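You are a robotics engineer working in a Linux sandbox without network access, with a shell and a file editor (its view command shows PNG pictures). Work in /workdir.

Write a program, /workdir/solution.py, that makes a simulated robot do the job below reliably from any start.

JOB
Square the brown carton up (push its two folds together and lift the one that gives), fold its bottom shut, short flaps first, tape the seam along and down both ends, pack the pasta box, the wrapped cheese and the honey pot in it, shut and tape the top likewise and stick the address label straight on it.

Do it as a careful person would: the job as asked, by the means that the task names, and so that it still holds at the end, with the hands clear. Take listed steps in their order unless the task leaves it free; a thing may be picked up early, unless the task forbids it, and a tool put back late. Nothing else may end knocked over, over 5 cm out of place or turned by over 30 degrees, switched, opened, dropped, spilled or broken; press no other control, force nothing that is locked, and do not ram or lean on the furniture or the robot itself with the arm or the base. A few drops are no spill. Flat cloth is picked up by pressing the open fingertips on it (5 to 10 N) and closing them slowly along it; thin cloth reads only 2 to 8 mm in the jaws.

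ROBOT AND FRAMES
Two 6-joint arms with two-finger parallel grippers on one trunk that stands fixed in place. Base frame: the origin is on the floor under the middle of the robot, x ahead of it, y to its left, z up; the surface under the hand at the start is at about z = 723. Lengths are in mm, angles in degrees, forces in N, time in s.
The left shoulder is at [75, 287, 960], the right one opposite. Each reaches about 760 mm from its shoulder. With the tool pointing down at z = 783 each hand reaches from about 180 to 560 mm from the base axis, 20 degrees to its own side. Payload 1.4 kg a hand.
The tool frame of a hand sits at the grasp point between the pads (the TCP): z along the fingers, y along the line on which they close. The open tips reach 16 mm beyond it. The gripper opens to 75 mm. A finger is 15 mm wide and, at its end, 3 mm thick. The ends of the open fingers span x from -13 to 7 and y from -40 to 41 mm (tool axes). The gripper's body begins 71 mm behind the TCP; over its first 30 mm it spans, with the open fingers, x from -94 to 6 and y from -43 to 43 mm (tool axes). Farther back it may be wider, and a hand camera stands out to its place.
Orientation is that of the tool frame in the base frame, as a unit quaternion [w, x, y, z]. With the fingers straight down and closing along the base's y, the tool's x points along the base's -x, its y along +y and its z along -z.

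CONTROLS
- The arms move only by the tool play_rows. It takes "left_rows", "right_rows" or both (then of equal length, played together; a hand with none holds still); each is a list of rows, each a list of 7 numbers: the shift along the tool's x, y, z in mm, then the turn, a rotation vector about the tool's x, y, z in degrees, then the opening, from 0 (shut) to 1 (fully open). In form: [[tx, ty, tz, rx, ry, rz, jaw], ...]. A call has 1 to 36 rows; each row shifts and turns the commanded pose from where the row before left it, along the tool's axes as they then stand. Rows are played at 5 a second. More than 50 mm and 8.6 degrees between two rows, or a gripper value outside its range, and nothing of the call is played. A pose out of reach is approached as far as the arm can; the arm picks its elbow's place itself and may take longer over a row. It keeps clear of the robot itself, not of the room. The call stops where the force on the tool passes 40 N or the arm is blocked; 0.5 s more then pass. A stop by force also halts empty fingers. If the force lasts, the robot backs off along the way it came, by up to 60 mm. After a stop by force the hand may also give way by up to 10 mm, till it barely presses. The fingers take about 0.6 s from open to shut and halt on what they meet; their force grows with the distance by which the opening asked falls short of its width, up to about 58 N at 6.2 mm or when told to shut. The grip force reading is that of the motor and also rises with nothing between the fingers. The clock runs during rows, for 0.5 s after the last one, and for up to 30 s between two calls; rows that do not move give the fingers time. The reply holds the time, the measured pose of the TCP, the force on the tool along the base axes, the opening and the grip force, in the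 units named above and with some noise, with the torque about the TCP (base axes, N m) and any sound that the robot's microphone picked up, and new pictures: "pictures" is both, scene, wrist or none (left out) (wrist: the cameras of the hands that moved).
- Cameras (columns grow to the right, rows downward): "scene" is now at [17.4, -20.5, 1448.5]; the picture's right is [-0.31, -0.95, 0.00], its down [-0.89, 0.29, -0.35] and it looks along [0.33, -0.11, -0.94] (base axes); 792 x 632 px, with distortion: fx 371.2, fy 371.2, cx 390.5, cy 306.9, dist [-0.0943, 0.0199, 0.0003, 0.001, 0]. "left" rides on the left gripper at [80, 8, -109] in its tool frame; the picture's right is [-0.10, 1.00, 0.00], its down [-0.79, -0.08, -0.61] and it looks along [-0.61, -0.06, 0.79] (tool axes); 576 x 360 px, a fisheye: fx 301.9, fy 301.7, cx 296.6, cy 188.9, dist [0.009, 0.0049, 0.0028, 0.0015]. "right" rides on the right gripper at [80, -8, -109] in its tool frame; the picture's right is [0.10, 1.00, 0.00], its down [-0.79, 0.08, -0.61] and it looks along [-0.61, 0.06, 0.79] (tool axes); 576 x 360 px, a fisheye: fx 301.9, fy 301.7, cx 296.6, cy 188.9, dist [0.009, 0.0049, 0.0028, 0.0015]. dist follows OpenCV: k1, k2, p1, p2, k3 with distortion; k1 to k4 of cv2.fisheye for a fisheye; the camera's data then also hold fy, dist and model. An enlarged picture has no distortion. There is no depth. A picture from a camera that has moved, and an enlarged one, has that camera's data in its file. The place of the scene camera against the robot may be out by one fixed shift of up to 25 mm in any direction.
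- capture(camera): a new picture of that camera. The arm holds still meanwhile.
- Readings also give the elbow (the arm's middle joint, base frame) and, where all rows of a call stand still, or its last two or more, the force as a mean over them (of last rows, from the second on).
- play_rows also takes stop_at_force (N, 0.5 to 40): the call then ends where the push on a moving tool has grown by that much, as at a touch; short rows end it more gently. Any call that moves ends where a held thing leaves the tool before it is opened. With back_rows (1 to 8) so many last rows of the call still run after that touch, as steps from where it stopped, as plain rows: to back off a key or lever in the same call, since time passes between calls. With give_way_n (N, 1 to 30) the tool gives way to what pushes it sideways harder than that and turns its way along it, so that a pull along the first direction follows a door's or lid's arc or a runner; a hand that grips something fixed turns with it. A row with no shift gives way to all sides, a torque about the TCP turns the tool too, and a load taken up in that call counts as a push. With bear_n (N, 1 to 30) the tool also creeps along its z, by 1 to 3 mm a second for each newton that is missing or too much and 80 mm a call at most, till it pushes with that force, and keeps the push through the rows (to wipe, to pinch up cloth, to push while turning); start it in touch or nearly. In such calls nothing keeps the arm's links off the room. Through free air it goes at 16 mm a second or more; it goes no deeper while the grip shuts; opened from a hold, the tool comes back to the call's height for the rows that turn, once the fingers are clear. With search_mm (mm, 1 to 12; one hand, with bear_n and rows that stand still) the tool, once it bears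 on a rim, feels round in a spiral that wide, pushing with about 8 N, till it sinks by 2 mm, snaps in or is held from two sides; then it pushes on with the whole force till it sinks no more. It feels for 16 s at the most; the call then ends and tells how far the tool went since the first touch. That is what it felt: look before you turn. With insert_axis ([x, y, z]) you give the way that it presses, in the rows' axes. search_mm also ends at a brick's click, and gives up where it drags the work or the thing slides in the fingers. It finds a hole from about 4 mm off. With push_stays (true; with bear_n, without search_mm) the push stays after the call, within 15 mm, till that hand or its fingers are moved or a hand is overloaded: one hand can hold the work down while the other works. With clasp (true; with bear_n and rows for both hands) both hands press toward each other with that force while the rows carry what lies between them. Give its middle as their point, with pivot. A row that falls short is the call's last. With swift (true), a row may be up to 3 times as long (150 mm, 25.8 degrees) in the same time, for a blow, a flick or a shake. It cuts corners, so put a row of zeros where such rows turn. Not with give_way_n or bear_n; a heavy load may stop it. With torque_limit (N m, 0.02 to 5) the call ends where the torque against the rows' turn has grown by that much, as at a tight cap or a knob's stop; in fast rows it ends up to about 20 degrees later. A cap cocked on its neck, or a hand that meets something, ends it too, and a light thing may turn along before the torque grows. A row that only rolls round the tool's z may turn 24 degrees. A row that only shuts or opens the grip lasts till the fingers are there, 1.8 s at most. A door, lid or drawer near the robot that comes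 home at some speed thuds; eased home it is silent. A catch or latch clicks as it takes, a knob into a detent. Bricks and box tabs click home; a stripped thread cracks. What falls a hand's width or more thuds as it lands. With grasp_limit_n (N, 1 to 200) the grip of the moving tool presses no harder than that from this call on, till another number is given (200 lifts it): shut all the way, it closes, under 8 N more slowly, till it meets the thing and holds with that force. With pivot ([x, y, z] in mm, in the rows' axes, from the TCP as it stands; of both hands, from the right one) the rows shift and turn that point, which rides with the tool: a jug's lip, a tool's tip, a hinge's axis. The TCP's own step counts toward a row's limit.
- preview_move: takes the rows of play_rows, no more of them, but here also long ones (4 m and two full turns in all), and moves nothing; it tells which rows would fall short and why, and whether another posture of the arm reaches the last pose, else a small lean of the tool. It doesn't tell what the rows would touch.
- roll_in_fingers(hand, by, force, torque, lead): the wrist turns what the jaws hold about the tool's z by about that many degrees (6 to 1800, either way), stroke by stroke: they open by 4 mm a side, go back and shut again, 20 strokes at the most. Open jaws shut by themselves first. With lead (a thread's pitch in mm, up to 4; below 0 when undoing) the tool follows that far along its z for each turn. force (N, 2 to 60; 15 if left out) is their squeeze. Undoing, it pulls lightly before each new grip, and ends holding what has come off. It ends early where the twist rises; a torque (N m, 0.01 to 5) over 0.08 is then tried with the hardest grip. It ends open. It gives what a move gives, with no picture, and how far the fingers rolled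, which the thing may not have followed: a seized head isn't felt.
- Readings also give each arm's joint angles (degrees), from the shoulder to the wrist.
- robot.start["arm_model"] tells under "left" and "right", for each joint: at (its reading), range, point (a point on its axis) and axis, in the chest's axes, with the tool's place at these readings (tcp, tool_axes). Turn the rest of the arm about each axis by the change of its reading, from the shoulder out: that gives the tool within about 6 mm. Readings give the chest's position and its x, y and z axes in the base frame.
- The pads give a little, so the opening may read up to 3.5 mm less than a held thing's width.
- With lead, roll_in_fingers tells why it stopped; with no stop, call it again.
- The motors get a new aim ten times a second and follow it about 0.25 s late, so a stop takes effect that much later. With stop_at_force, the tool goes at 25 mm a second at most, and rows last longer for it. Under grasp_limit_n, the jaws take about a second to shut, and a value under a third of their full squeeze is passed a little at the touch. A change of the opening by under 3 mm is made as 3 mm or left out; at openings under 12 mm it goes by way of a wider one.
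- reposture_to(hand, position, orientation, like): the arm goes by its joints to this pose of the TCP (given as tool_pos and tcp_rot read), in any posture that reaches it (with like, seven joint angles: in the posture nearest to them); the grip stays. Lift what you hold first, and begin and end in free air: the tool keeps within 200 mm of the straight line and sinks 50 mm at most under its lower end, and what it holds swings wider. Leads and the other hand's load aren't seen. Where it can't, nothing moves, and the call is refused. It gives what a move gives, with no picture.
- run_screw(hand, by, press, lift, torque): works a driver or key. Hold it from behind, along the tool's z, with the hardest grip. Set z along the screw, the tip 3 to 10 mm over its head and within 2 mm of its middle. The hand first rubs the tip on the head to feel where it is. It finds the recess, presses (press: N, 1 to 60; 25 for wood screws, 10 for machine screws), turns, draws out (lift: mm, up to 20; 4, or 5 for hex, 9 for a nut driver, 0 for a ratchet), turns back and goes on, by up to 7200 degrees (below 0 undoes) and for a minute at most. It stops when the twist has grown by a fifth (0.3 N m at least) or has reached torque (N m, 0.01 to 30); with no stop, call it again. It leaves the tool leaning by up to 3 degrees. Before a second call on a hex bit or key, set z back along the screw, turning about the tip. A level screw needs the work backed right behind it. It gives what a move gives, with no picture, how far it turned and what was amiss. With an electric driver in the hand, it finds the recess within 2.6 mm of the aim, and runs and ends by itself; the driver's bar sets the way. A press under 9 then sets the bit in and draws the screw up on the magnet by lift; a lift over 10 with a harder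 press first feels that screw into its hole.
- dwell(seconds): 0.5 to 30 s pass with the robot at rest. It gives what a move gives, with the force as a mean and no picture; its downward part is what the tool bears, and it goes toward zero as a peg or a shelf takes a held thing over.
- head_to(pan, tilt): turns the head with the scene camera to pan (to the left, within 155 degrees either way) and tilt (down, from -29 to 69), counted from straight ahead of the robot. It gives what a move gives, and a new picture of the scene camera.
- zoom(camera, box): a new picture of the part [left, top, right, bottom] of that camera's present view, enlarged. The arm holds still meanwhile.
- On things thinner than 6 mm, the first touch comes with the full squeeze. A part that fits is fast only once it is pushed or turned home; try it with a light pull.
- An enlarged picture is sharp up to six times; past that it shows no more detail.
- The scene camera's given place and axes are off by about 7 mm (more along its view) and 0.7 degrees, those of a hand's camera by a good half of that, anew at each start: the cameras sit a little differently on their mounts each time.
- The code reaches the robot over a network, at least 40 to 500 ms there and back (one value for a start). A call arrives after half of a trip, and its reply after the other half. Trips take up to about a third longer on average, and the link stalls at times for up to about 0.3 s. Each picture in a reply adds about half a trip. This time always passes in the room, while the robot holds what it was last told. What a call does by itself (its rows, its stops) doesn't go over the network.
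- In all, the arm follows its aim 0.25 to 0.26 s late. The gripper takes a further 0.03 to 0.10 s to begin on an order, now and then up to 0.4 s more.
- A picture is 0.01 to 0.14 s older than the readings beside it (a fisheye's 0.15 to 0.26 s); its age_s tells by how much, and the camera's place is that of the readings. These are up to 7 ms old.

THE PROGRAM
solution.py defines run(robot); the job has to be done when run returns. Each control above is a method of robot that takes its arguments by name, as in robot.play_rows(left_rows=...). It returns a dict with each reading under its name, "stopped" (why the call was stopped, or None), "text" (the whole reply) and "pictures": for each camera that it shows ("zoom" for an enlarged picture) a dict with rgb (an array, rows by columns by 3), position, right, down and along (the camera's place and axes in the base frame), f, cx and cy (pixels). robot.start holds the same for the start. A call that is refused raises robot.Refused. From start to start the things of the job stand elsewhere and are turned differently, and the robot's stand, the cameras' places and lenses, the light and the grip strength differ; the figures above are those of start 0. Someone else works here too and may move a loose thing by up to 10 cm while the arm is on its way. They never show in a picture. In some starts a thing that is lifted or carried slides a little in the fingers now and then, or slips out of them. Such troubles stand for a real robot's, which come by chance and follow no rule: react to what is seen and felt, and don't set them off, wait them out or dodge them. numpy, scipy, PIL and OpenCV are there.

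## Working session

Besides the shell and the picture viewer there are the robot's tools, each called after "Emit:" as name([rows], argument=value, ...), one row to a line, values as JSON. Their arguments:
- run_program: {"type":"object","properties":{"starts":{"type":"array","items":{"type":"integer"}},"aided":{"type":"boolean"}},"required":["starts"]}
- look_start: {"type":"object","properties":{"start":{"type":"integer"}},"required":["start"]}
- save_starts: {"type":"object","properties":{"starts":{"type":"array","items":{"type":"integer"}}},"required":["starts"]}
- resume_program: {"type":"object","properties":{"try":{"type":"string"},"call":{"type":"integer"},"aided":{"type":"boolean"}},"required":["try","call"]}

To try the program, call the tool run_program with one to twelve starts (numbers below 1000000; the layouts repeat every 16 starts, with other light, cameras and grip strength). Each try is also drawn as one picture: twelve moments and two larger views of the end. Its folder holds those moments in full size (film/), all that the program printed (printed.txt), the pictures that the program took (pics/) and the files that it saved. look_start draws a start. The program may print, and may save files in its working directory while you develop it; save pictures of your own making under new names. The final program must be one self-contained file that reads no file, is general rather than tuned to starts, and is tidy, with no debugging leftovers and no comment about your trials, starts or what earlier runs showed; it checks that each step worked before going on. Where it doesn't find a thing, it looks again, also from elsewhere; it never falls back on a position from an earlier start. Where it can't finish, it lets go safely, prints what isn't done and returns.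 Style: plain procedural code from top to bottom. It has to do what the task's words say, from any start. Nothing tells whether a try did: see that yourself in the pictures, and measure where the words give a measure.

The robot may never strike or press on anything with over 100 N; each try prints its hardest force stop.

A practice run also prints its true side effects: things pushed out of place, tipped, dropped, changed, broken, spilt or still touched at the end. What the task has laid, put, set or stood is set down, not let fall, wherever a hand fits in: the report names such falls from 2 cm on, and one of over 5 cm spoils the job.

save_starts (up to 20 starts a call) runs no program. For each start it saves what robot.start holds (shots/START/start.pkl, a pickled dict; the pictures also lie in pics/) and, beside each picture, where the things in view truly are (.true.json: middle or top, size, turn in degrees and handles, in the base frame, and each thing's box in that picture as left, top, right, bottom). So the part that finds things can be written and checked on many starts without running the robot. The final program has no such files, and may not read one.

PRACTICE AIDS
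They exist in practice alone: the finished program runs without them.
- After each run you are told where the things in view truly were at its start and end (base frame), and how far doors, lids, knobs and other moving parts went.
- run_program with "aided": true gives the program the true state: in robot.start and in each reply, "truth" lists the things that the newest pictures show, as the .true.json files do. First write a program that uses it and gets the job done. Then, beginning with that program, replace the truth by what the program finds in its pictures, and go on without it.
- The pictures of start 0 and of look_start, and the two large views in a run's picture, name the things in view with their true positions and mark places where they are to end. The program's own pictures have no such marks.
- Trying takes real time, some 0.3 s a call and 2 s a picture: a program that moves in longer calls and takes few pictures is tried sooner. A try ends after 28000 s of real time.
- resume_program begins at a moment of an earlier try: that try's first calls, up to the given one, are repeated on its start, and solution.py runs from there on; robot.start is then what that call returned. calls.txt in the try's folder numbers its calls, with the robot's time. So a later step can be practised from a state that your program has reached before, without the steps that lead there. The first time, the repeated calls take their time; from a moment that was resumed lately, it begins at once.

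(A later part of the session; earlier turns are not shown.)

Emit:
run_program(starts=[0,5,9,12], aided=true)

```text
start 0: the program ran to its end; ended at 265 s after 120 calls; force stops 1, the hardest at 52 N; side effects: parcel left bottom is still touched; parcel right bottom is still touched; picture: runs/078_start0/film.png
truly, at the start (base frame, mm): pasta box middle [340.0, 210.0, 750.0], turned -87.0 degrees; brown carton inside top [310.0, -35.0, 806.0], turned -90.0 degrees; wrapped cheese middle [230.0, 200.0, 740.0], turned -147.0 degrees; honey pot middle [317.0, -559.0, 751.0], turned -86.0 degrees; address label middle [480.0, 200.0, 795.0], turned -90.0 degrees; brown carton back wall middle [355.0, -195.0, 734.0], turned to 178.0 degrees (shut 90.0, open 0.0); brown carton back bottom flap middle [264.0, -195.0, 734.0], turned to 0.0 degrees (shut 90.0, open 0.0); brown carton front bottom flap middle [264.0, -35.0, 725.0], turned to 0.0 degrees (shut 90.0, open 0.0); brown carton left wall middle [355.0, 5.0, 731.0], turned to 2.0 degrees (shut 90.0, open 0.0); brown carton left bottom flap middle [268.0, 5.0, 731.0], turned to 0.0 degrees (shut 90.0, open 0.0); brown carton back top flap middle [446.0, -195.0, 734.0], turned to 0.0 degrees (shut 90.0, open 0.0); brown carton front top flap middle [446.0, -35.0, 725.0], turned to 0.0 degrees (shut 90.0, open 0.0); brown carton left top flap middle [442.0, 5.0, 731.0], turned to 0.0 degrees (shut 90.0, open 0.0); label feeder middle [506.0, 200.0, 757.0], turned -90.0 degrees; red tape gun middle [358.0, -420.0, 749.0], turned 0.0 degrees
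truly, at the end (base frame, mm): brown carton middle [363.0, -29.0, 854.0], turned -90.0 degrees; pasta box middle [340.0, 210.0, 750.0], turned -87.0 degrees; brown carton inside top [446.0, -29.0, 897.0], turned -90.0 degrees; wrapped cheese middle [230.0, 200.0, 740.0], turned -147.0 degrees; address label middle [480.0, 200.0, 795.0], turned -90.0 degrees; brown carton left bottom flap middle [444.0, 50.0, 914.0], turned to 68.2 degrees (shut 90.0, open 0.0); brown carton right bottom flap middle [448.0, -118.0, 913.0], turned to 69.8 degrees (shut 90.0, open 0.0); brown carton right wall middle [444.0, -156.0, 852.0], turned to 86.3 degrees (shut 90.0, open 0.0); brown carton left wall middle [446.0, 87.0, 852.0], turned to 86.3 degrees (shut 90.0, open 0.0); brown carton front bottom flap middle [363.0, -29.0, 945.0], turned to -3.4 degrees (shut 90.0, open 0.0); brown carton back bottom flap middle [531.0, -40.0, 942.0], turned to -3.9 degrees (shut 90.0, open 0.0); brown carton back wall middle [527.0, -40.0, 850.0], turned to 93.7 degrees (shut 90.0, open 0.0); brown carton right top flap middle [442.0, -157.0, 765.0], turned to -1.0 degrees (shut 90.0, open 0.0); brown carton left top flap middle [444.0, 87.0, 765.0], turned to 1.1 degrees (shut 90.0, open 0.0); brown carton front top flap middle [357.0, -29.0, 763.0], turned to -6.7 degrees (shut 90.0, open 0.0); brown carton back top flap middle [512.0, -40.0, 761.0], turned to 18.2 degrees (shut 90.0, open 0.0)
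truly, parts that move: brown carton back wall turns from 90 (shut) to 0 (open) degrees: 178 at the start, 45 to 178 on the way, 93.7 at the end; brown carton back bottom flap turns from 90 (shut) to 0 (open) degrees: 0 at the start, -5.3 to 0 on the way, -3.9 at the end; brown carton front bottom flap turns from 90 (shut) to 0 (open) degrees: 0 at the start, -5.1 to 0.5 on the way, -3.4 at the end; brown carton left wall turns from 90 (shut) to 0 (open) degrees: 2 at the start, 2 to 135 on the way, 86.3 at the end; brown carton left bottom flap turns from 90 (shut) to 0 (open) degrees: 0 at the start, 0 to 68.2 on the way, 68.2 at the end; brown carton back top flap turns from 90 (shut) to 0 (open) degrees: 0 at the start, 0 to 18.6 on the way, 18.2 at the end; brown carton front top flap turns from 90 (shut) to 0 (open) degrees: 0 at the start, -6.7 to 4.9 on the way, -6.7 at the end; brown carton left top flap turns from 90 (shut) to 0 (open) degrees: 0 at the start, 0 to 1.1 on the way, 1.1 at the end

start 5: the program ran to its end; ended at 557 s after 235 calls; force stops 0; side effects: none; picture: runs/078_start5/film.png
truly, at the start (base frame, mm): brown carton middle [347.0, 25.0, 725.0], turned -69.0 degrees; pasta box middle [386.0, 386.0, 750.0], turned -60.0 degrees; brown carton inside top [306.0, 9.0, 806.0], turned -69.0 degrees; wrapped cheese middle [281.0, 316.0, 740.0], turned -72.0 degrees; honey pot middle [280.0, -481.0, 751.0], turned 53.0 degrees; address label middle [569.0, 312.0, 795.0], turned -81.0 degrees; brown carton front bottom flap middle [262.0, -8.0, 725.0], turned to 0.0 degrees (shut 90.0, open 0.0); brown carton left bottom flap middle [251.0, 30.0, 731.0], turned to 0.0 degrees (shut 90.0, open 0.0); brown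 carton back bottom flap middle [321.0, -157.0, 734.0], turned to 0.0 degrees (shut 90.0, open 0.0); brown carton left top flap middle [414.0, 94.0, 731.0], turned to 0.0 degrees (shut 90.0, open 0.0); brown carton left wall middle [333.0, 62.0, 731.0], turned to 2.0 degrees (shut 90.0, open 0.0); brown carton back wall middle [406.0, -124.0, 734.0], turned to 178.0 degrees (shut 90.0, open 0.0); brown carton front top flap middle [432.0, 58.0, 725.0], turned to 0.0 degrees (shut 90.0, open 0.0); brown carton back top flap middle [491.0, -90.0, 734.0], turned to 0.0 degrees (shut 90.0, open 0.0); label feeder middle [595.0, 316.0, 757.0], turned -81.0 degrees; red tape gun middle [411.0, -343.0, 749.0], turned -4.0 degrees
truly, at the end (base frame, mm): brown carton middle [302.0, -175.0, 888.0], turned 179.0 degrees; pasta box middle [386.0, 386.0, 750.0], turned -60.0 degrees; brown carton inside top [302.0, -219.0, 807.0], turned 179.0 degrees; wrapped cheese middle [281.0, 316.0, 740.0], turned -72.0 degrees; honey pot middle [280.0, -481.0, 751.0], turned 53.0 degrees; address label middle [569.0, 312.0, 795.0], turned -81.0 degrees; red tape gun middle [407.0, -343.0, 749.0], turned -3.0 degrees; brown carton front bottom flap middle [302.0, -225.0, 848.0], turned to 90.8 degrees (shut 90.0, open 0.0); brown carton left bottom flap middle [384.0, -217.0, 806.0], turned to 97.3 degrees (shut 90.0, open 0.0); brown carton right bottom flap middle [221.0, -213.0, 807.0], turned to 100.4 degrees (shut 90.0, open 0.0); brown carton back bottom flap middle [304.0, -225.0, 765.0], turned to 90.6 degrees (shut 90.0, open 0.0); brown carton left wall middle [425.0, -176.0, 807.0], turned to 90.8 degrees (shut 90.0, open 0.0); label feeder middle [595.0, 316.0, 757.0],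 turned -81.0 degrees; brown carton front top flap middle [303.0, -83.0, 891.0], turned to -3.1 degrees (shut 90.0, open 0.0); brown carton back wall middle [305.0, -175.0, 725.0], turned to 89.2 degrees (shut 90.0, open 0.0)
truly, parts that move: brown carton front bottom flap turns from 90 (shut) to 0 (open) degrees: 0 at the start, -1.4 to 90.9 on the way, 90.8 at the end; brown carton left bottom flap turns from 90 (shut) to 0 (open) degrees: 0 at the start, 0 to 162.2 on the way, 97.3 at the end; brown carton back bottom flap turns from 90 (shut) to 0 (open) degrees: 0 at the start, -6.7 to 90.6 on the way, 90.6 at the end; brown carton left top flap turns from 90 (shut) to 0 (open) degrees: 0 at the start, -0.2 to 0.2 on the way, -0.2 at the end; brown carton left wall turns from 90 (shut) to 0 (open) degrees: 2 at the start, 2 to 135 on the way, 90.8 at the end; brown carton back wall turns from 90 (shut) to 0 (open) degrees: 178 at the start, 45 to 178 on the way, 89.2 at the end; brown carton front top flap turns from 90 (shut) to 0 (open) degrees: 0 at the start, -7.4 to 4.1 on the way, -3.1 at the end; brown carton back top flap turns from 90 (shut) to 0 (open) degrees: 0 at the start, 0 to 11.1 on the way, 5.2 at the end

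start 9: the program ran to its end; ended at 253 s after 108 calls; force stops 0; side effects: parcel back bottom is still touched; picture: runs/078_start9/film.png
truly, at the start (base frame, mm): brown carton middle [466.0, 163.0, 725.0], turned -81.0 degrees; pasta box middle [534.0, 461.0, 750.0], turned 21.0 degrees; brown carton inside top [422.0, 156.0, 806.0], turned -81.0 degrees; wrapped cheese middle [392.0, 469.0, 740.0], turned 20.0 degrees; honey pot middle [387.0, -392.0, 751.0], turned -165.0 degrees; address label middle [647.0, 389.0, 795.0], turned -94.0 degrees; brown carton back bottom flap middle [401.0, -10.0, 734.0], turned to 0.0 degrees (shut 90.0, open 0.0); brown carton front bottom flap middle [376.0, 148.0, 725.0], turned to 0.0 degrees (shut 90.0, open 0.0); brown carton left bottom flap middle [373.0, 188.0, 731.0], turned to 0.0 degrees (shut 90.0, open 0.0); brown carton back wall middle [492.0, 5.0, 734.0], turned to 178.0 degrees (shut 90.0, open 0.0); brown carton left wall middle [459.0, 202.0, 731.0], turned to 2.0 degrees (shut 90.0, open 0.0); brown carton left top flap middle [546.0, 217.0, 731.0], turned to 0.0 degrees (shut 90.0, open 0.0); brown carton back top flap middle [582.0, 20.0, 734.0], turned to 0.0 degrees (shut 90.0, open 0.0); brown carton front top flap middle [556.0, 178.0, 725.0], turned to 0.0 degrees (shut 90.0, open 0.0); red tape gun middle [528.0, -228.0, 749.0], turned 1.0 degrees; label feeder middle [673.0, 388.0, 757.0], turned -94.0 degrees
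truly, at the end (base frame, mm): brown carton middle [499.0, -27.0, 755.0], turned -98.0 degrees; pasta box middle [534.0, 461.0, 750.0], turned 21.0 degrees; brown carton inside top [479.0, -24.0, 846.0], turned -98.0 degrees; wrapped cheese middle [392.0, 469.0, 740.0], turned 20.0 degrees; honey pot middle [387.0, -392.0, 751.0], turned -165.0 degrees; address label middle [647.0, 389.0, 795.0], turned -94.0 degrees; brown carton back bottom flap middle [456.0, -36.0, 942.0], turned to -7.4 degrees (shut 90.0, open 0.0); brown carton back wall middle [541.0, -48.0, 912.0], turned to 95.1 degrees (shut 90.0, open 0.0); brown carton left bottom flap middle [453.0, 95.0, 859.0], turned to 0.0 degrees (shut 90.0, open 0.0); brown carton right bottom flap middle [420.0, -147.0, 857.0], turned to -0.0 degrees (shut 90.0, open 0.0); brown carton front bottom flap middle [412.0, -15.0, 780.0], turned to 0.0 degrees (shut 90.0, open 0.0); brown carton left wall middle [537.0, 84.0, 835.0], turned to 84.9 degrees (shut 90.0, open 0.0); brown carton right wall middle [504.0, -158.0, 833.0], turned to 84.9 degrees (shut 90.0, open 0.0); brown carton back top flap middle [628.0, -59.0, 887.0], turned to 0.1 degrees (shut 90.0, open 0.0); brown carton left top flap middle [620.0, 73.0, 811.0], turned to 0.0 degrees (shut 90.0, open 0.0); brown carton right top flap middle [587.0, -168.0, 809.0], turned to 1.4 degrees (shut 90.0, open 0.0)
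truly, parts that move: brown carton back bottom flap turns from 90 (shut) to 0 (open) degrees: 0 at the start, -7.5 to 0 on the way, -7.4 at the end; brown carton front bottom flap turns from 90 (shut) to 0 (open) degrees: 0 at the start, 0 to 0.1 on the way, 0 at the end; brown carton left bottom flap turns from 90 (shut) to 0 (open) degrees: 0 at the start, 0 to 0 on the way, 0 at the end; brown carton back wall turns from 90 (shut) to 0 (open) degrees: 178 at the start, 45 to 178 on the way, 95.1 at the end; brown carton left wall turns from 90 (shut) to 0 (open) degrees: 2 at the start, 2 to 135 on the way, 84.9 at the end; brown carton left top flap turns from 90 (shut) to 0 (open) degrees: 0 at the start, 0 to 0 on the way, 0 at the end; brown carton back top flap turns from 90 (shut) to 0 (open) degrees: 0 at the start, 0 to 0.1 on the way, 0.1 at the end; brown carton front top flap turns from 90 (shut) to 0 (open) degrees: 0 at the start, 0 to 0.2 on the way, 0.2 at the end

start 12: the program ran to its end; ended at 499 s after 201 calls; force stops 0; side effects: parcel back bottom is still touched; parcel front bottom is still touched; parcel gun is still touched; picture: runs/078_start12/film.png
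truly, at the start (base frame, mm): brown carton middle [450.0, 67.0, 725.0], turned -87.0 degrees; pasta box middle [507.0, 426.0, 750.0], turned 89.0 degrees; brown carton inside top [406.0, 65.0, 806.0], turned -87.0 degrees; wrapped cheese middle [390.0, 324.0, 740.0], turned -136.0 degrees; honey pot middle [480.0, -476.0, 751.0], turned -87.0 degrees; address label middle [664.0, 313.0, 795.0], turned -95.0 degrees; brown carton left bottom flap middle [361.0, 102.0, 731.0], turned to 0.0 degrees (shut 90.0, open 0.0); brown carton left wall middle [448.0, 107.0, 731.0], turned to 2.0 degrees (shut 90.0, open 0.0); brown carton front bottom flap middle [359.0, 62.0, 725.0], turned to 0.0 degrees (shut 90.0, open 0.0); brown carton back bottom flap middle [368.0, -97.0, 734.0], turned to 0.0 degrees (shut 90.0, open 0.0); brown carton left top flap middle [535.0, 112.0, 731.0], turned to 0.0 degrees (shut 90.0, open 0.0); brown carton back wall middle [459.0, -92.0, 734.0], turned to 178.0 degrees (shut 90.0, open 0.0); brown carton front top flap middle [541.0, 72.0, 725.0], turned to 0.0 degrees (shut 90.0, open 0.0); brown carton back top flap middle [550.0, -88.0, 734.0], turned to 0.0 degrees (shut 90.0, open 0.0); label feeder middle [689.0, 310.0, 757.0], turned -95.0 degrees; red tape gun middle [489.0, -322.0, 749.0], turned 0.0 degrees
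truly, at the end (base frame, mm): brown carton middle [402.0, 95.0, 854.0], turned -158.0 degrees; pasta box middle [507.0, 426.0, 750.0], turned 89.0 degrees; brown carton inside top [432.0, 19.0, 899.0], turned -158.0 degrees; wrapped cheese middle [390.0, 324.0, 740.0], turned -136.0 degrees; honey pot middle [480.0, -476.0, 751.0], turned -87.0 degrees; address label middle [664.0, 313.0, 795.0], turned -95.0 degrees; brown carton right bottom flap middle [355.0, -12.0, 894.0], turned to 100.2 degrees (shut 90.0, open 0.0); brown carton right wall middle [318.0, -26.0, 854.0], turned to 88.9 degrees (shut 90.0, open 0.0); red tape gun middle [531.0, 65.0, 1034.0], turned 31.0 degrees; brown carton front bottom flap middle [417.0, 58.0, 906.0], turned to 88.8 degrees (shut 90.0, open 0.0); brown carton back bottom flap middle [445.0, -20.0, 904.0], turned to 90.8 degrees (shut 90.0, open 0.0); brown carton back wall middle [460.0, -58.0, 854.0], turned to 91.1 degrees (shut 90.0, open 0.0); brown carton right top flap middle [318.0, -26.0, 767.0], turned to 0.0 degrees (shut 90.0, open 0.0); brown carton left bottom flap middle [507.0, 49.0, 895.0], turned to 98.1 degrees (shut 90.0, open 0.0); brown carton front top flap middle [402.0, 97.0, 763.0], turned to -2.9 degrees (shut 90.0, open 0.0); brown carton back top flap middle [459.0, -54.0, 763.0], turned to 5.0 degrees (shut 90.0, open 0.0)
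truly, parts that move: brown carton left bottom flap turns from 90 (shut) to 0 (open) degrees: 0 at the start, 0 to 161.1 on the way, 98.1 at the end; brown carton left wall turns from 90 (shut) to 0 (open) degrees: 2 at the start, 2 to 135 on the way, 88.4 at the end; brown carton front bottom flap turns from 90 (shut) to 0 (open) degrees: 0 at the start, 0 to 90.7 on the way, 88.8 at the end; brown carton back bottom flap turns from 90 (shut) to 0 (open) degrees: 0 at the start, -5.1 to 90.8 on the way, 90.8 at the end; brown carton left top flap turns from 90 (shut) to 0 (open) degrees: 0 at the start, 0 to 0 on the way, -0 at the end; brown carton back wall turns from 90 (shut) to 0 (open) degrees: 178 at the start, 45 to 178 on the way, 91.1 at the end; brown carton front top flap turns from 90 (shut) to 0 (open) degrees: 0 at the start, -6.3 to 1.5 on the way, -2.9 at the end; brown carton back top flap turns from 90 (shut) to 0 (open) degrees: 0 at the start, 0 to 8.8 on the way, 5 at the end
```

```bash
cd /workdir && ls src dev && wc -l src/*.py && for s in 0 5 9 12; do echo "=== $s"; tail -n 25 runs/078_start$s/log.txt | cut -c1-260; done
```

```text
dev:
b.py
cal.pkl
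cl.py
ed.py
fitk.py
fold.py
gunlib.py
k1.py
kin.py
lib.py
m.py
mat.pkl
mk.py
mock.py
n1.py
n10.py
n11.py
n12.py
n13.py
n2.py
n3.py
n4.py
n5.py
n6.py
n7.py
n8.py
n9.py
new.py
off.py
pk.py
s1.py
s10.py
s11.py
s12.py
s13.py
s14.py
s15.py
s16.py
s17.py
s18.py
s19.py
s2.py
s20.py
s21.py
s22.py
s23.py
s24.py
s25.py
s26.py
s3.py
s4.py
s5.py
s6.py
s7.py
s8.py
s9.py
scenes.pkl
su.py
t1.py
t10.py
t11.py
t12.py
t13.py
t14.py
t15.py
t16.py
t17.py
t18.py
t19.py
t2.py
t20.py
t21.py
t22.py
t23.py
t24.py
t25.py
t26.py
t27.py
t28.py
t28b.py
t29.py
t3.py
t30.py
t31.py
t32.py
t33.py
t34.py
t35.py
t36.py
t37.py
t38.py
t39.py
t4.py
t40.py
t41.py
t42.py
t43.py
t44.py
t45.py
t5.py
t6.py
t7.py
t8.py
t9.py
v1.py
v2.py
v3.py
v4.py
vis.py
x1.py
x2.py
z_dev.py

src:
a_geometry.py
b_motion.py
c_seeing.py
d_calibrate.py
e_carton.py
f_look.py
g_square.py
h_turn.py
i_flaps.py
j_tape.py
k_flip.py
l_pack.py
m_top.py
y_run.py
  178 src/a_geometry.py
  275 src/b_motion.py
  297 src/c_seeing.py
  143 src/d_calibrate.py
  117 src/e_carton.py
  103 src/f_look.py
  186 src/g_square.py
  129 src/h_turn.py
   94 src/i_flaps.py
  226 src/j_tape.py
   52 src/k_flip.py
  146 src/l_pack.py
   41 src/m_top.py
   12 src/y_run.py
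 1999 total
=== 0
  saw tape gu 1 [ 266. -440.] 0 err [ 1. -3.] -0 0.84 0.86 118
MARK survey 63 t 123
  flat [ 357.8 -117.7] -0.3 0.91 1.00 158
  folds -25 {'left': (([10., 15.,  0.]), 8), 'right': (([20., 15.,  0.]), 8)}
  flat [ 357.8 -117.6] -0.3 0.92 0.92 148
  sq #75 0.0 2 7 [-3.  3. -3.] [-1. 12. -0.] 398.8 [-0. -5. -1.] | [ 357. -110.  730.] yaw 89 wall 2 B 0 -0 0 0 T 0 -0 0 0
  sq #77 0.0 2 29 [-2. -2. -2.] [-4. 17. -0.] 389.0 [  1. -23.  -2.] | [ 357. -110.  730.] yaw 89 wall 2 B 0 -0 0 0 T 0 -0 0 0
  sq #79 0.0 10 29 [-2. -2. -2.] [-4. 18. -2.] 387.7 [  1. -26.  -2.] | [ 357. -108.  740.] yaw 89 wall 9 B 0 -0 0 0 T 0 -0 0 0
  sq #81 0.0 27 12 [-3.  2. -2.] [ 1. 12. -3.] 388.2 [ -1. -11.  -1.] | [ 358. -102.  762.] yaw -90 wall 26 B 0 -0 0 0 T 0 -0 0 0
  open #83 [-4.  2. -3.] [ 0. 10. -2.] [-3. -9. -1.] | [358. -46. 806.] yaw -90 wall 80 B 0 -0 0 0 T 0 -0 0 0
  carried #85 [450. -60. 723.] [-4. -4.  3.] [8. 9. 0.] [-7. -6.  7.] -7.9 261.1 | [435. -64. 813.] yaw 67 wall 87 B 0 -0 0 0 T 0 2 5 -0
  alone #89 [ 8. 26. -3.] [-3. -1. 10.] | [434. -53. 808.] yaw 68 wall 93 B 0 -0 0 0 T 0 1 2 -0
  leant #92 132 [  5. -14.  -9.] [ 1. -1. 13.] | [437. -12. 783.] yaw 67 wall 135 B 0 -0 0 0 T -0 1 1 0
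  carton #96 [420. -62. 807.] yaw -20 sh 0 [ 0. -0. -4.  0.] 0.66 0.66 | [420. -58. 806.] yaw 70 wall 89 B 0 0 0 0 T -0 1 1 0
MARK square_up 97 t 201
  tumble ('left', (-35.0), 60, 25) 9
  still 0.67 176 [ 0.2 -0.   0. ]
  pinch #103 2.9 [ 3. -1.  2.] | [448. -67. 840.] yaw 67 wall 84 B 0 0 0 -5 T -0 1 3 0
  carried #106 2.9 [2. 0. 0.] | [424. -30. 879.] yaw -90 wall 84 B 0 0 0 -2 T -0 1 1 0
  carton #111 [416. -34. 854.] yaw 89 sh 7 [-1. -2.  2. -1.] 0.73 0.73 | [416. -32. 854.] yaw 89 wall 83 B 0 -0 0 -0 T -0 1 2 0
MARK stand_up 112 t 244
  still 0.72 174 [-0.  -0.2  0. ]
  TEXT 117 stopped in row 19 (right hand): the force on the tool passed its limit at 52 N (the readings are from after the stop); the commanded pose is now the measured on
FAILED fold_bottom 117 stopped in row 19 (right hand): the force on the tool passed its limit at 52 N (the readings are from after the stop); the commanded pose is now the measured one
  fail #118 | [437. -32. 852.] yaw 89 wall 86 B 68 69 -5 -5 T 1 -1 2 19
=== 5
  inhand [-0.8 -0.4 -2.9  0.5] 0.80 68 21.8 ('true', ([ 28.6,   5.7, -27.9]), ([-70.6,  16. ,  61. ]))
  carton #163 [401.  16. 854.] yaw 21 sh 3 [98. 98. 58. 52.] 0.73 0.73 | [402.  20. 854.] yaw 21 wall 88 B 99 100 54 53 T 0 -0 -2 7
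  hold #168 [-4.  5. -8.] | [402.  18. 854.] yaw 21 wall 88 B 99 100 90 90 T 0 -0 -4 9
  track 0.68 74 [ 1.  -3.3  0. ] -0.2 | [402.  12. 854.] 21 [402.  18. 854.] yaw 21
  inhand [ 0.8 -0.3 -2.5  0.4] 0.68 69 21.8 ('true', ([ 31.9,   2.4, -22.2]), ([-72.1,  14.8,  59.4]))
  wall #180 9 24 [-10.   1.   1.] 1 | [402.  16. 854.] yaw 21 wall 88 B 99 100 90 90 T 0 -0 -5 9
  roll #183 85 stray -21.4 [ 37.  -9. -11.] 2 | [398.  14. 859.] yaw 21 wall 88 B 99 100 90 90 T 0 -0 -6 10
  roll #185 55 stray -17.3 [ 58. -10.  -1.] 2 | [391.  12. 864.] yaw 21 wall 88 B 99 100 90 90 T 0 -0 -6 10
  roll #189 40 stray 6.7 [-16. -20. -27.] 6 | [397.  12. 854.] yaw 22 wall 91 B 98 103 91 91 T 0 -0 -5 10
  track 0.15 170 [-5.  -0.7  0. ] 1.9 | [542.  66. 854.] 23 [398.  12. 854.] yaw 23
  roll #195 -10 stray 4.6 [-29. -23. -46.] 6 | [379.   4. 854.] yaw 22 wall 91 B 98 102 91 91 T 0 -0 -1 10
  roll #197 -55 stray 4.5 [-30. -21. -48.] 6 | [346. -14. 854.] yaw 27 wall 91 B 98 102 91 91 T 0 -0 -1 10
  roll #199 -105 stray -1.7 [-14. -18. -39.] 6 | [328. -26. 854.] yaw 28 wall 91 B 98 102 91 91 T 0 -0 -2 10
  wall #204 9 [49. -6. 51.] 6 | [327. -32. 854.] yaw 23 wall 91 B 98 102 91 90 T 0 -0 -2 10
  wall #206 12 [ 66. -10.  75.] 6 | [327. -32. 854.] yaw 23 wall 91 B 98 102 91 90 T 0 -0 -2 10
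  wall #208 15 [ 80. -15.  94.] 6 | [327. -32. 854.] yaw 23 wall 91 B 98 102 91 90 T 0 -0 -2 10
  cut #210 44 [81.  5. 72.] 6 2 | [327. -32. 854.] yaw 23 wall 91 B 98 102 91 90 T 0 -0 -2 10
  cut #212 38 [86. 11. 67.] 6 2 | [328. -34. 854.] yaw 23 wall 91 B 98 102 91 90 T 0 -0 -3 10
  cut #214 32 [93. 15. 62.] 6 2 | [328. -34. 854.] yaw 23 wall 91 B 98 102 91 90 T 0 -0 -3 10
  cut #216 26 [99. 19. 56.] 6 2 | [328. -34. 854.] yaw 23 wall 91 B 98 102 91 90 T 0 -0 -3 10
  taped False 4
  gun down [-6. -0. -1.] [-1.  0.  7.]
  carton #232 [576. -56. 854.] yaw -3 sh -3 [92. 92. 94. 93.] 0.14 0.23 | [ 304. -174.  806.] yaw -1 wall 91 B 97 100 91 91 T -0 -0 -3 5
FAILED tape_bottom 232 the carton is not as it should be
  fail #233 | [ 304. -174.  806.] yaw -1 wall 91 B 97 100 91 91 T -0 -0 -3 5
=== 9
MARK calibrate 52 t 125
  saw pasta b 1 [530. 457.] 21 err [-4. -4.] -0 0.71 0.76 111
  saw wrapped 1 [388. 466.] 20 err [-4. -3.] 0 0.61 0.91 82
  saw label 1 [642. 386.] -3 err [-5. -3.] 1 0.48 0.78 105
  saw honey p 1 [ 379. -398.] 0 err [-8. -6.] -0 0.58 0.61 52
  saw tape gu 1 [ 429. -253.] 1 err [-6. -5.] 0 0.84 0.95 118
MARK survey 63 t 137
  flat [474.1  79.8] 8.9 0.86 0.57 158
  folds -10 {'left': (([10., 25.,  0.]), 20), 'right': (([10., 15.,  0.]), 7)}
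  flat [474.2  79.9] 9.0 0.85 0.55 147
  sq #76 0.0 2 7 [-5.  0. -4.] [-3. 12.  2.] 396.8 [-4. -5. -1.] | [478.  89. 730.] yaw -81 wall 2 B 0 -0 0 0 T 0 -0 0 0
  sq #78 0.0 2 29 [-6. -5. -3.] [ 3. 23.  8.] 382.8 [  5. -23.   3.] | [483.  91. 732.] yaw -80 wall 4 B 0 -0 0 0 T 0 -0 0 0
  sq #80 0.0 10 29 [-6. -5. -3.] [ 5. 23.  3.] 381.8 [  6. -22.  -2.] | [483.  92. 740.] yaw -79 wall 10 B 0 -0 0 0 T 0 -0 0 0
  sq #82 0.0 27 12 [-5. -1. -3.] [ 5. 15.  0.] 384.4 [11. -6. -1.] | [482.  98. 762.] yaw -80 wall 26 B 0 -0 0 0 T 0 -0 0 0
  open #84 [-5. -1. -3.] [-3. 24.  2.] [-1. -4.  2.] | [467. 159. 808.] yaw -81 wall 86 B 0 -0 0 0 T 0 -0 0 0
  carried #86 [465.   0. 723.] [ -3. -22.   7.] [ 4. 21.  2.] [5. 1. 3.] -10.0 231.8 | [480. -14. 817.] yaw 80 wall 98 B 0 -0 0 0 T 0 -0 0 0
  alone #90 [ 3. 19. -1.] [ 1. -0.  9.] | [479. -20. 806.] yaw 80 wall 86 B 0 -0 0 0 T 0 -0 0 0
  leant #93 132 [-7.  1. -8.] [-2.  4. 11.] | [489.  33. 783.] yaw 80 wall 135 B 0 -0 0 0 T 0 -0 0 0
  carton #97 [471. -32. 807.] yaw -10 sh -4 [ 1.  0. -2.  0.] 0.77 0.77 | [477. -28. 806.] yaw 81 wall 86 B -0 -0 0 0 T 0 1 0 0
MARK square_up 98 t 223
  tumble ('left', (-10.0), 70, 25) 12
  still 0.78 169 [ 0.1 -0.2  0. ]
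  TEXT 105 stopped in row 17 (left hand): the held thing left the tool; the commanded pose is now the measured one
FAILED stand_up 105 stopped in row 17 (left hand): the held thing left the tool; the commanded pose is now the measured one
  fail #106 | [515. -36. 830.] yaw 83 wall 85 B -0 -0 0 -8 T -0 1 0 0
=== 12
  fold #136 {'left': 0, 'right': 1} 160 [ 1.  2. -1.] [ 0. -2. -1.] | [441.   2. 854.] yaw -90 wall 90 B 157 159 0 -0 T -0 0 -1 0
  carton #141 [442.   1. 854.] yaw 90 sh 0 [96. 96. -1. -2.] 0.70 0.70 | [442.   2. 854.] yaw -90 wall 90 B 98 99 0 -0 T -0 0 -1 2
  swing (-10, 60) 2
  still 0.71 170 [-0.1  0.   0. ]
  pinch #147 2.9 [-3.  1.  4.] | [440.   2. 854.] yaw -89 wall 89 B 98 99 0 -3 T -0 0 -1 1
  carton #153 [421.  22. 854.] yaw 21 sh -0 [96. 95. -0. -3.] 0.73 0.73 | [422.  24. 854.] yaw 21 wall 90 B 98 99 0 -1 T -0 0 0 1
  still 0.72 180 [-0.3  0.1  0. ]
  fold #160 {'left': 2, 'right': 3} 90 [-5.  5. -6.] [ 1. -5. -4.] | [429.  14. 854.] yaw 22 wall 91 B 98 99 91 91 T -0 0 -6 8
  carton #165 [430.  23. 854.] yaw 22 sh 2 [97. 96. 55. 52.] 0.67 0.67 | [430.  23. 854.] yaw 22 wall 88 B 98 99 54 54 T -0 0 -0 3
MARK fold_bottom 166 t 439
  saw tape gu 1 [ 396. -341.] 0 err [ 1. -2.] -0 0.87 0.96 118
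  gun pitch 40
  saw tape gu 0 [ 399. -339.] -1 err [4. 0.] -1 0.64 0.67 84
     shift [3.5 2.1 0. ]
  inhand [-2.4 -1.5 -0.3 -0.5] 0.88 75 21.8 ('true', ([ 29.6,   1.5, -28.5]), ([-72.2,  16.9,  59.9]))
  inhand [-2.9 -1.2 -0.1 -0.7] 0.92 74 21.8 ('true', ([ 30.3,   1.6, -26.8]), ([-71.3,  16.9,  59.4]))
  carton #180 [430.  23. 854.] yaw 22 sh 2 [97. 97. 56. 52.] 0.68 0.68 | [430.  23. 854.] yaw 22 wall 88 B 98 99 54 54 T -0 0 -0 3
  hold #184 [-7.  8. -8.] | [430.  22. 854.] yaw 22 wall 88 B 98 99 87 91 T -0 0 -1 3
  track 0.72 79 [ 0.5 -1.2  0. ] -0.2 | [430.  22. 854.] 22 [430.  22. 854.] yaw 22
  inhand [-0.7 -1.5  0.6  1.9] 0.43 76 21.8 ('true', ([ 24.7,   0.1, -27.5]), ([-68.7,  16.2,  65.3]))
  wall #194 9 30 [-12.   1.  -8.] 0 | [431.  20. 854.] yaw 22 wall 88 B 98 99 88 91 T -0 0 -3 5
  wall #196 12 30 [-19.  -1. -12.] 0 | [431.  20. 854.] yaw 22 wall 88 B 98 99 88 91 T -0 0 -3 5
  wall #198 15 30 [-28.  -1. -13.] 0 | [431.  19. 854.] yaw 22 wall 88 B 98 100 89 91 T -0 0 -3 5
FAILED tape_bottom 198 the tape does not take on the carton's end
  fail #199 | [431.  19. 854.] yaw 22 wall 88 B 98 100 89 91 T -0 0 -3 5
```

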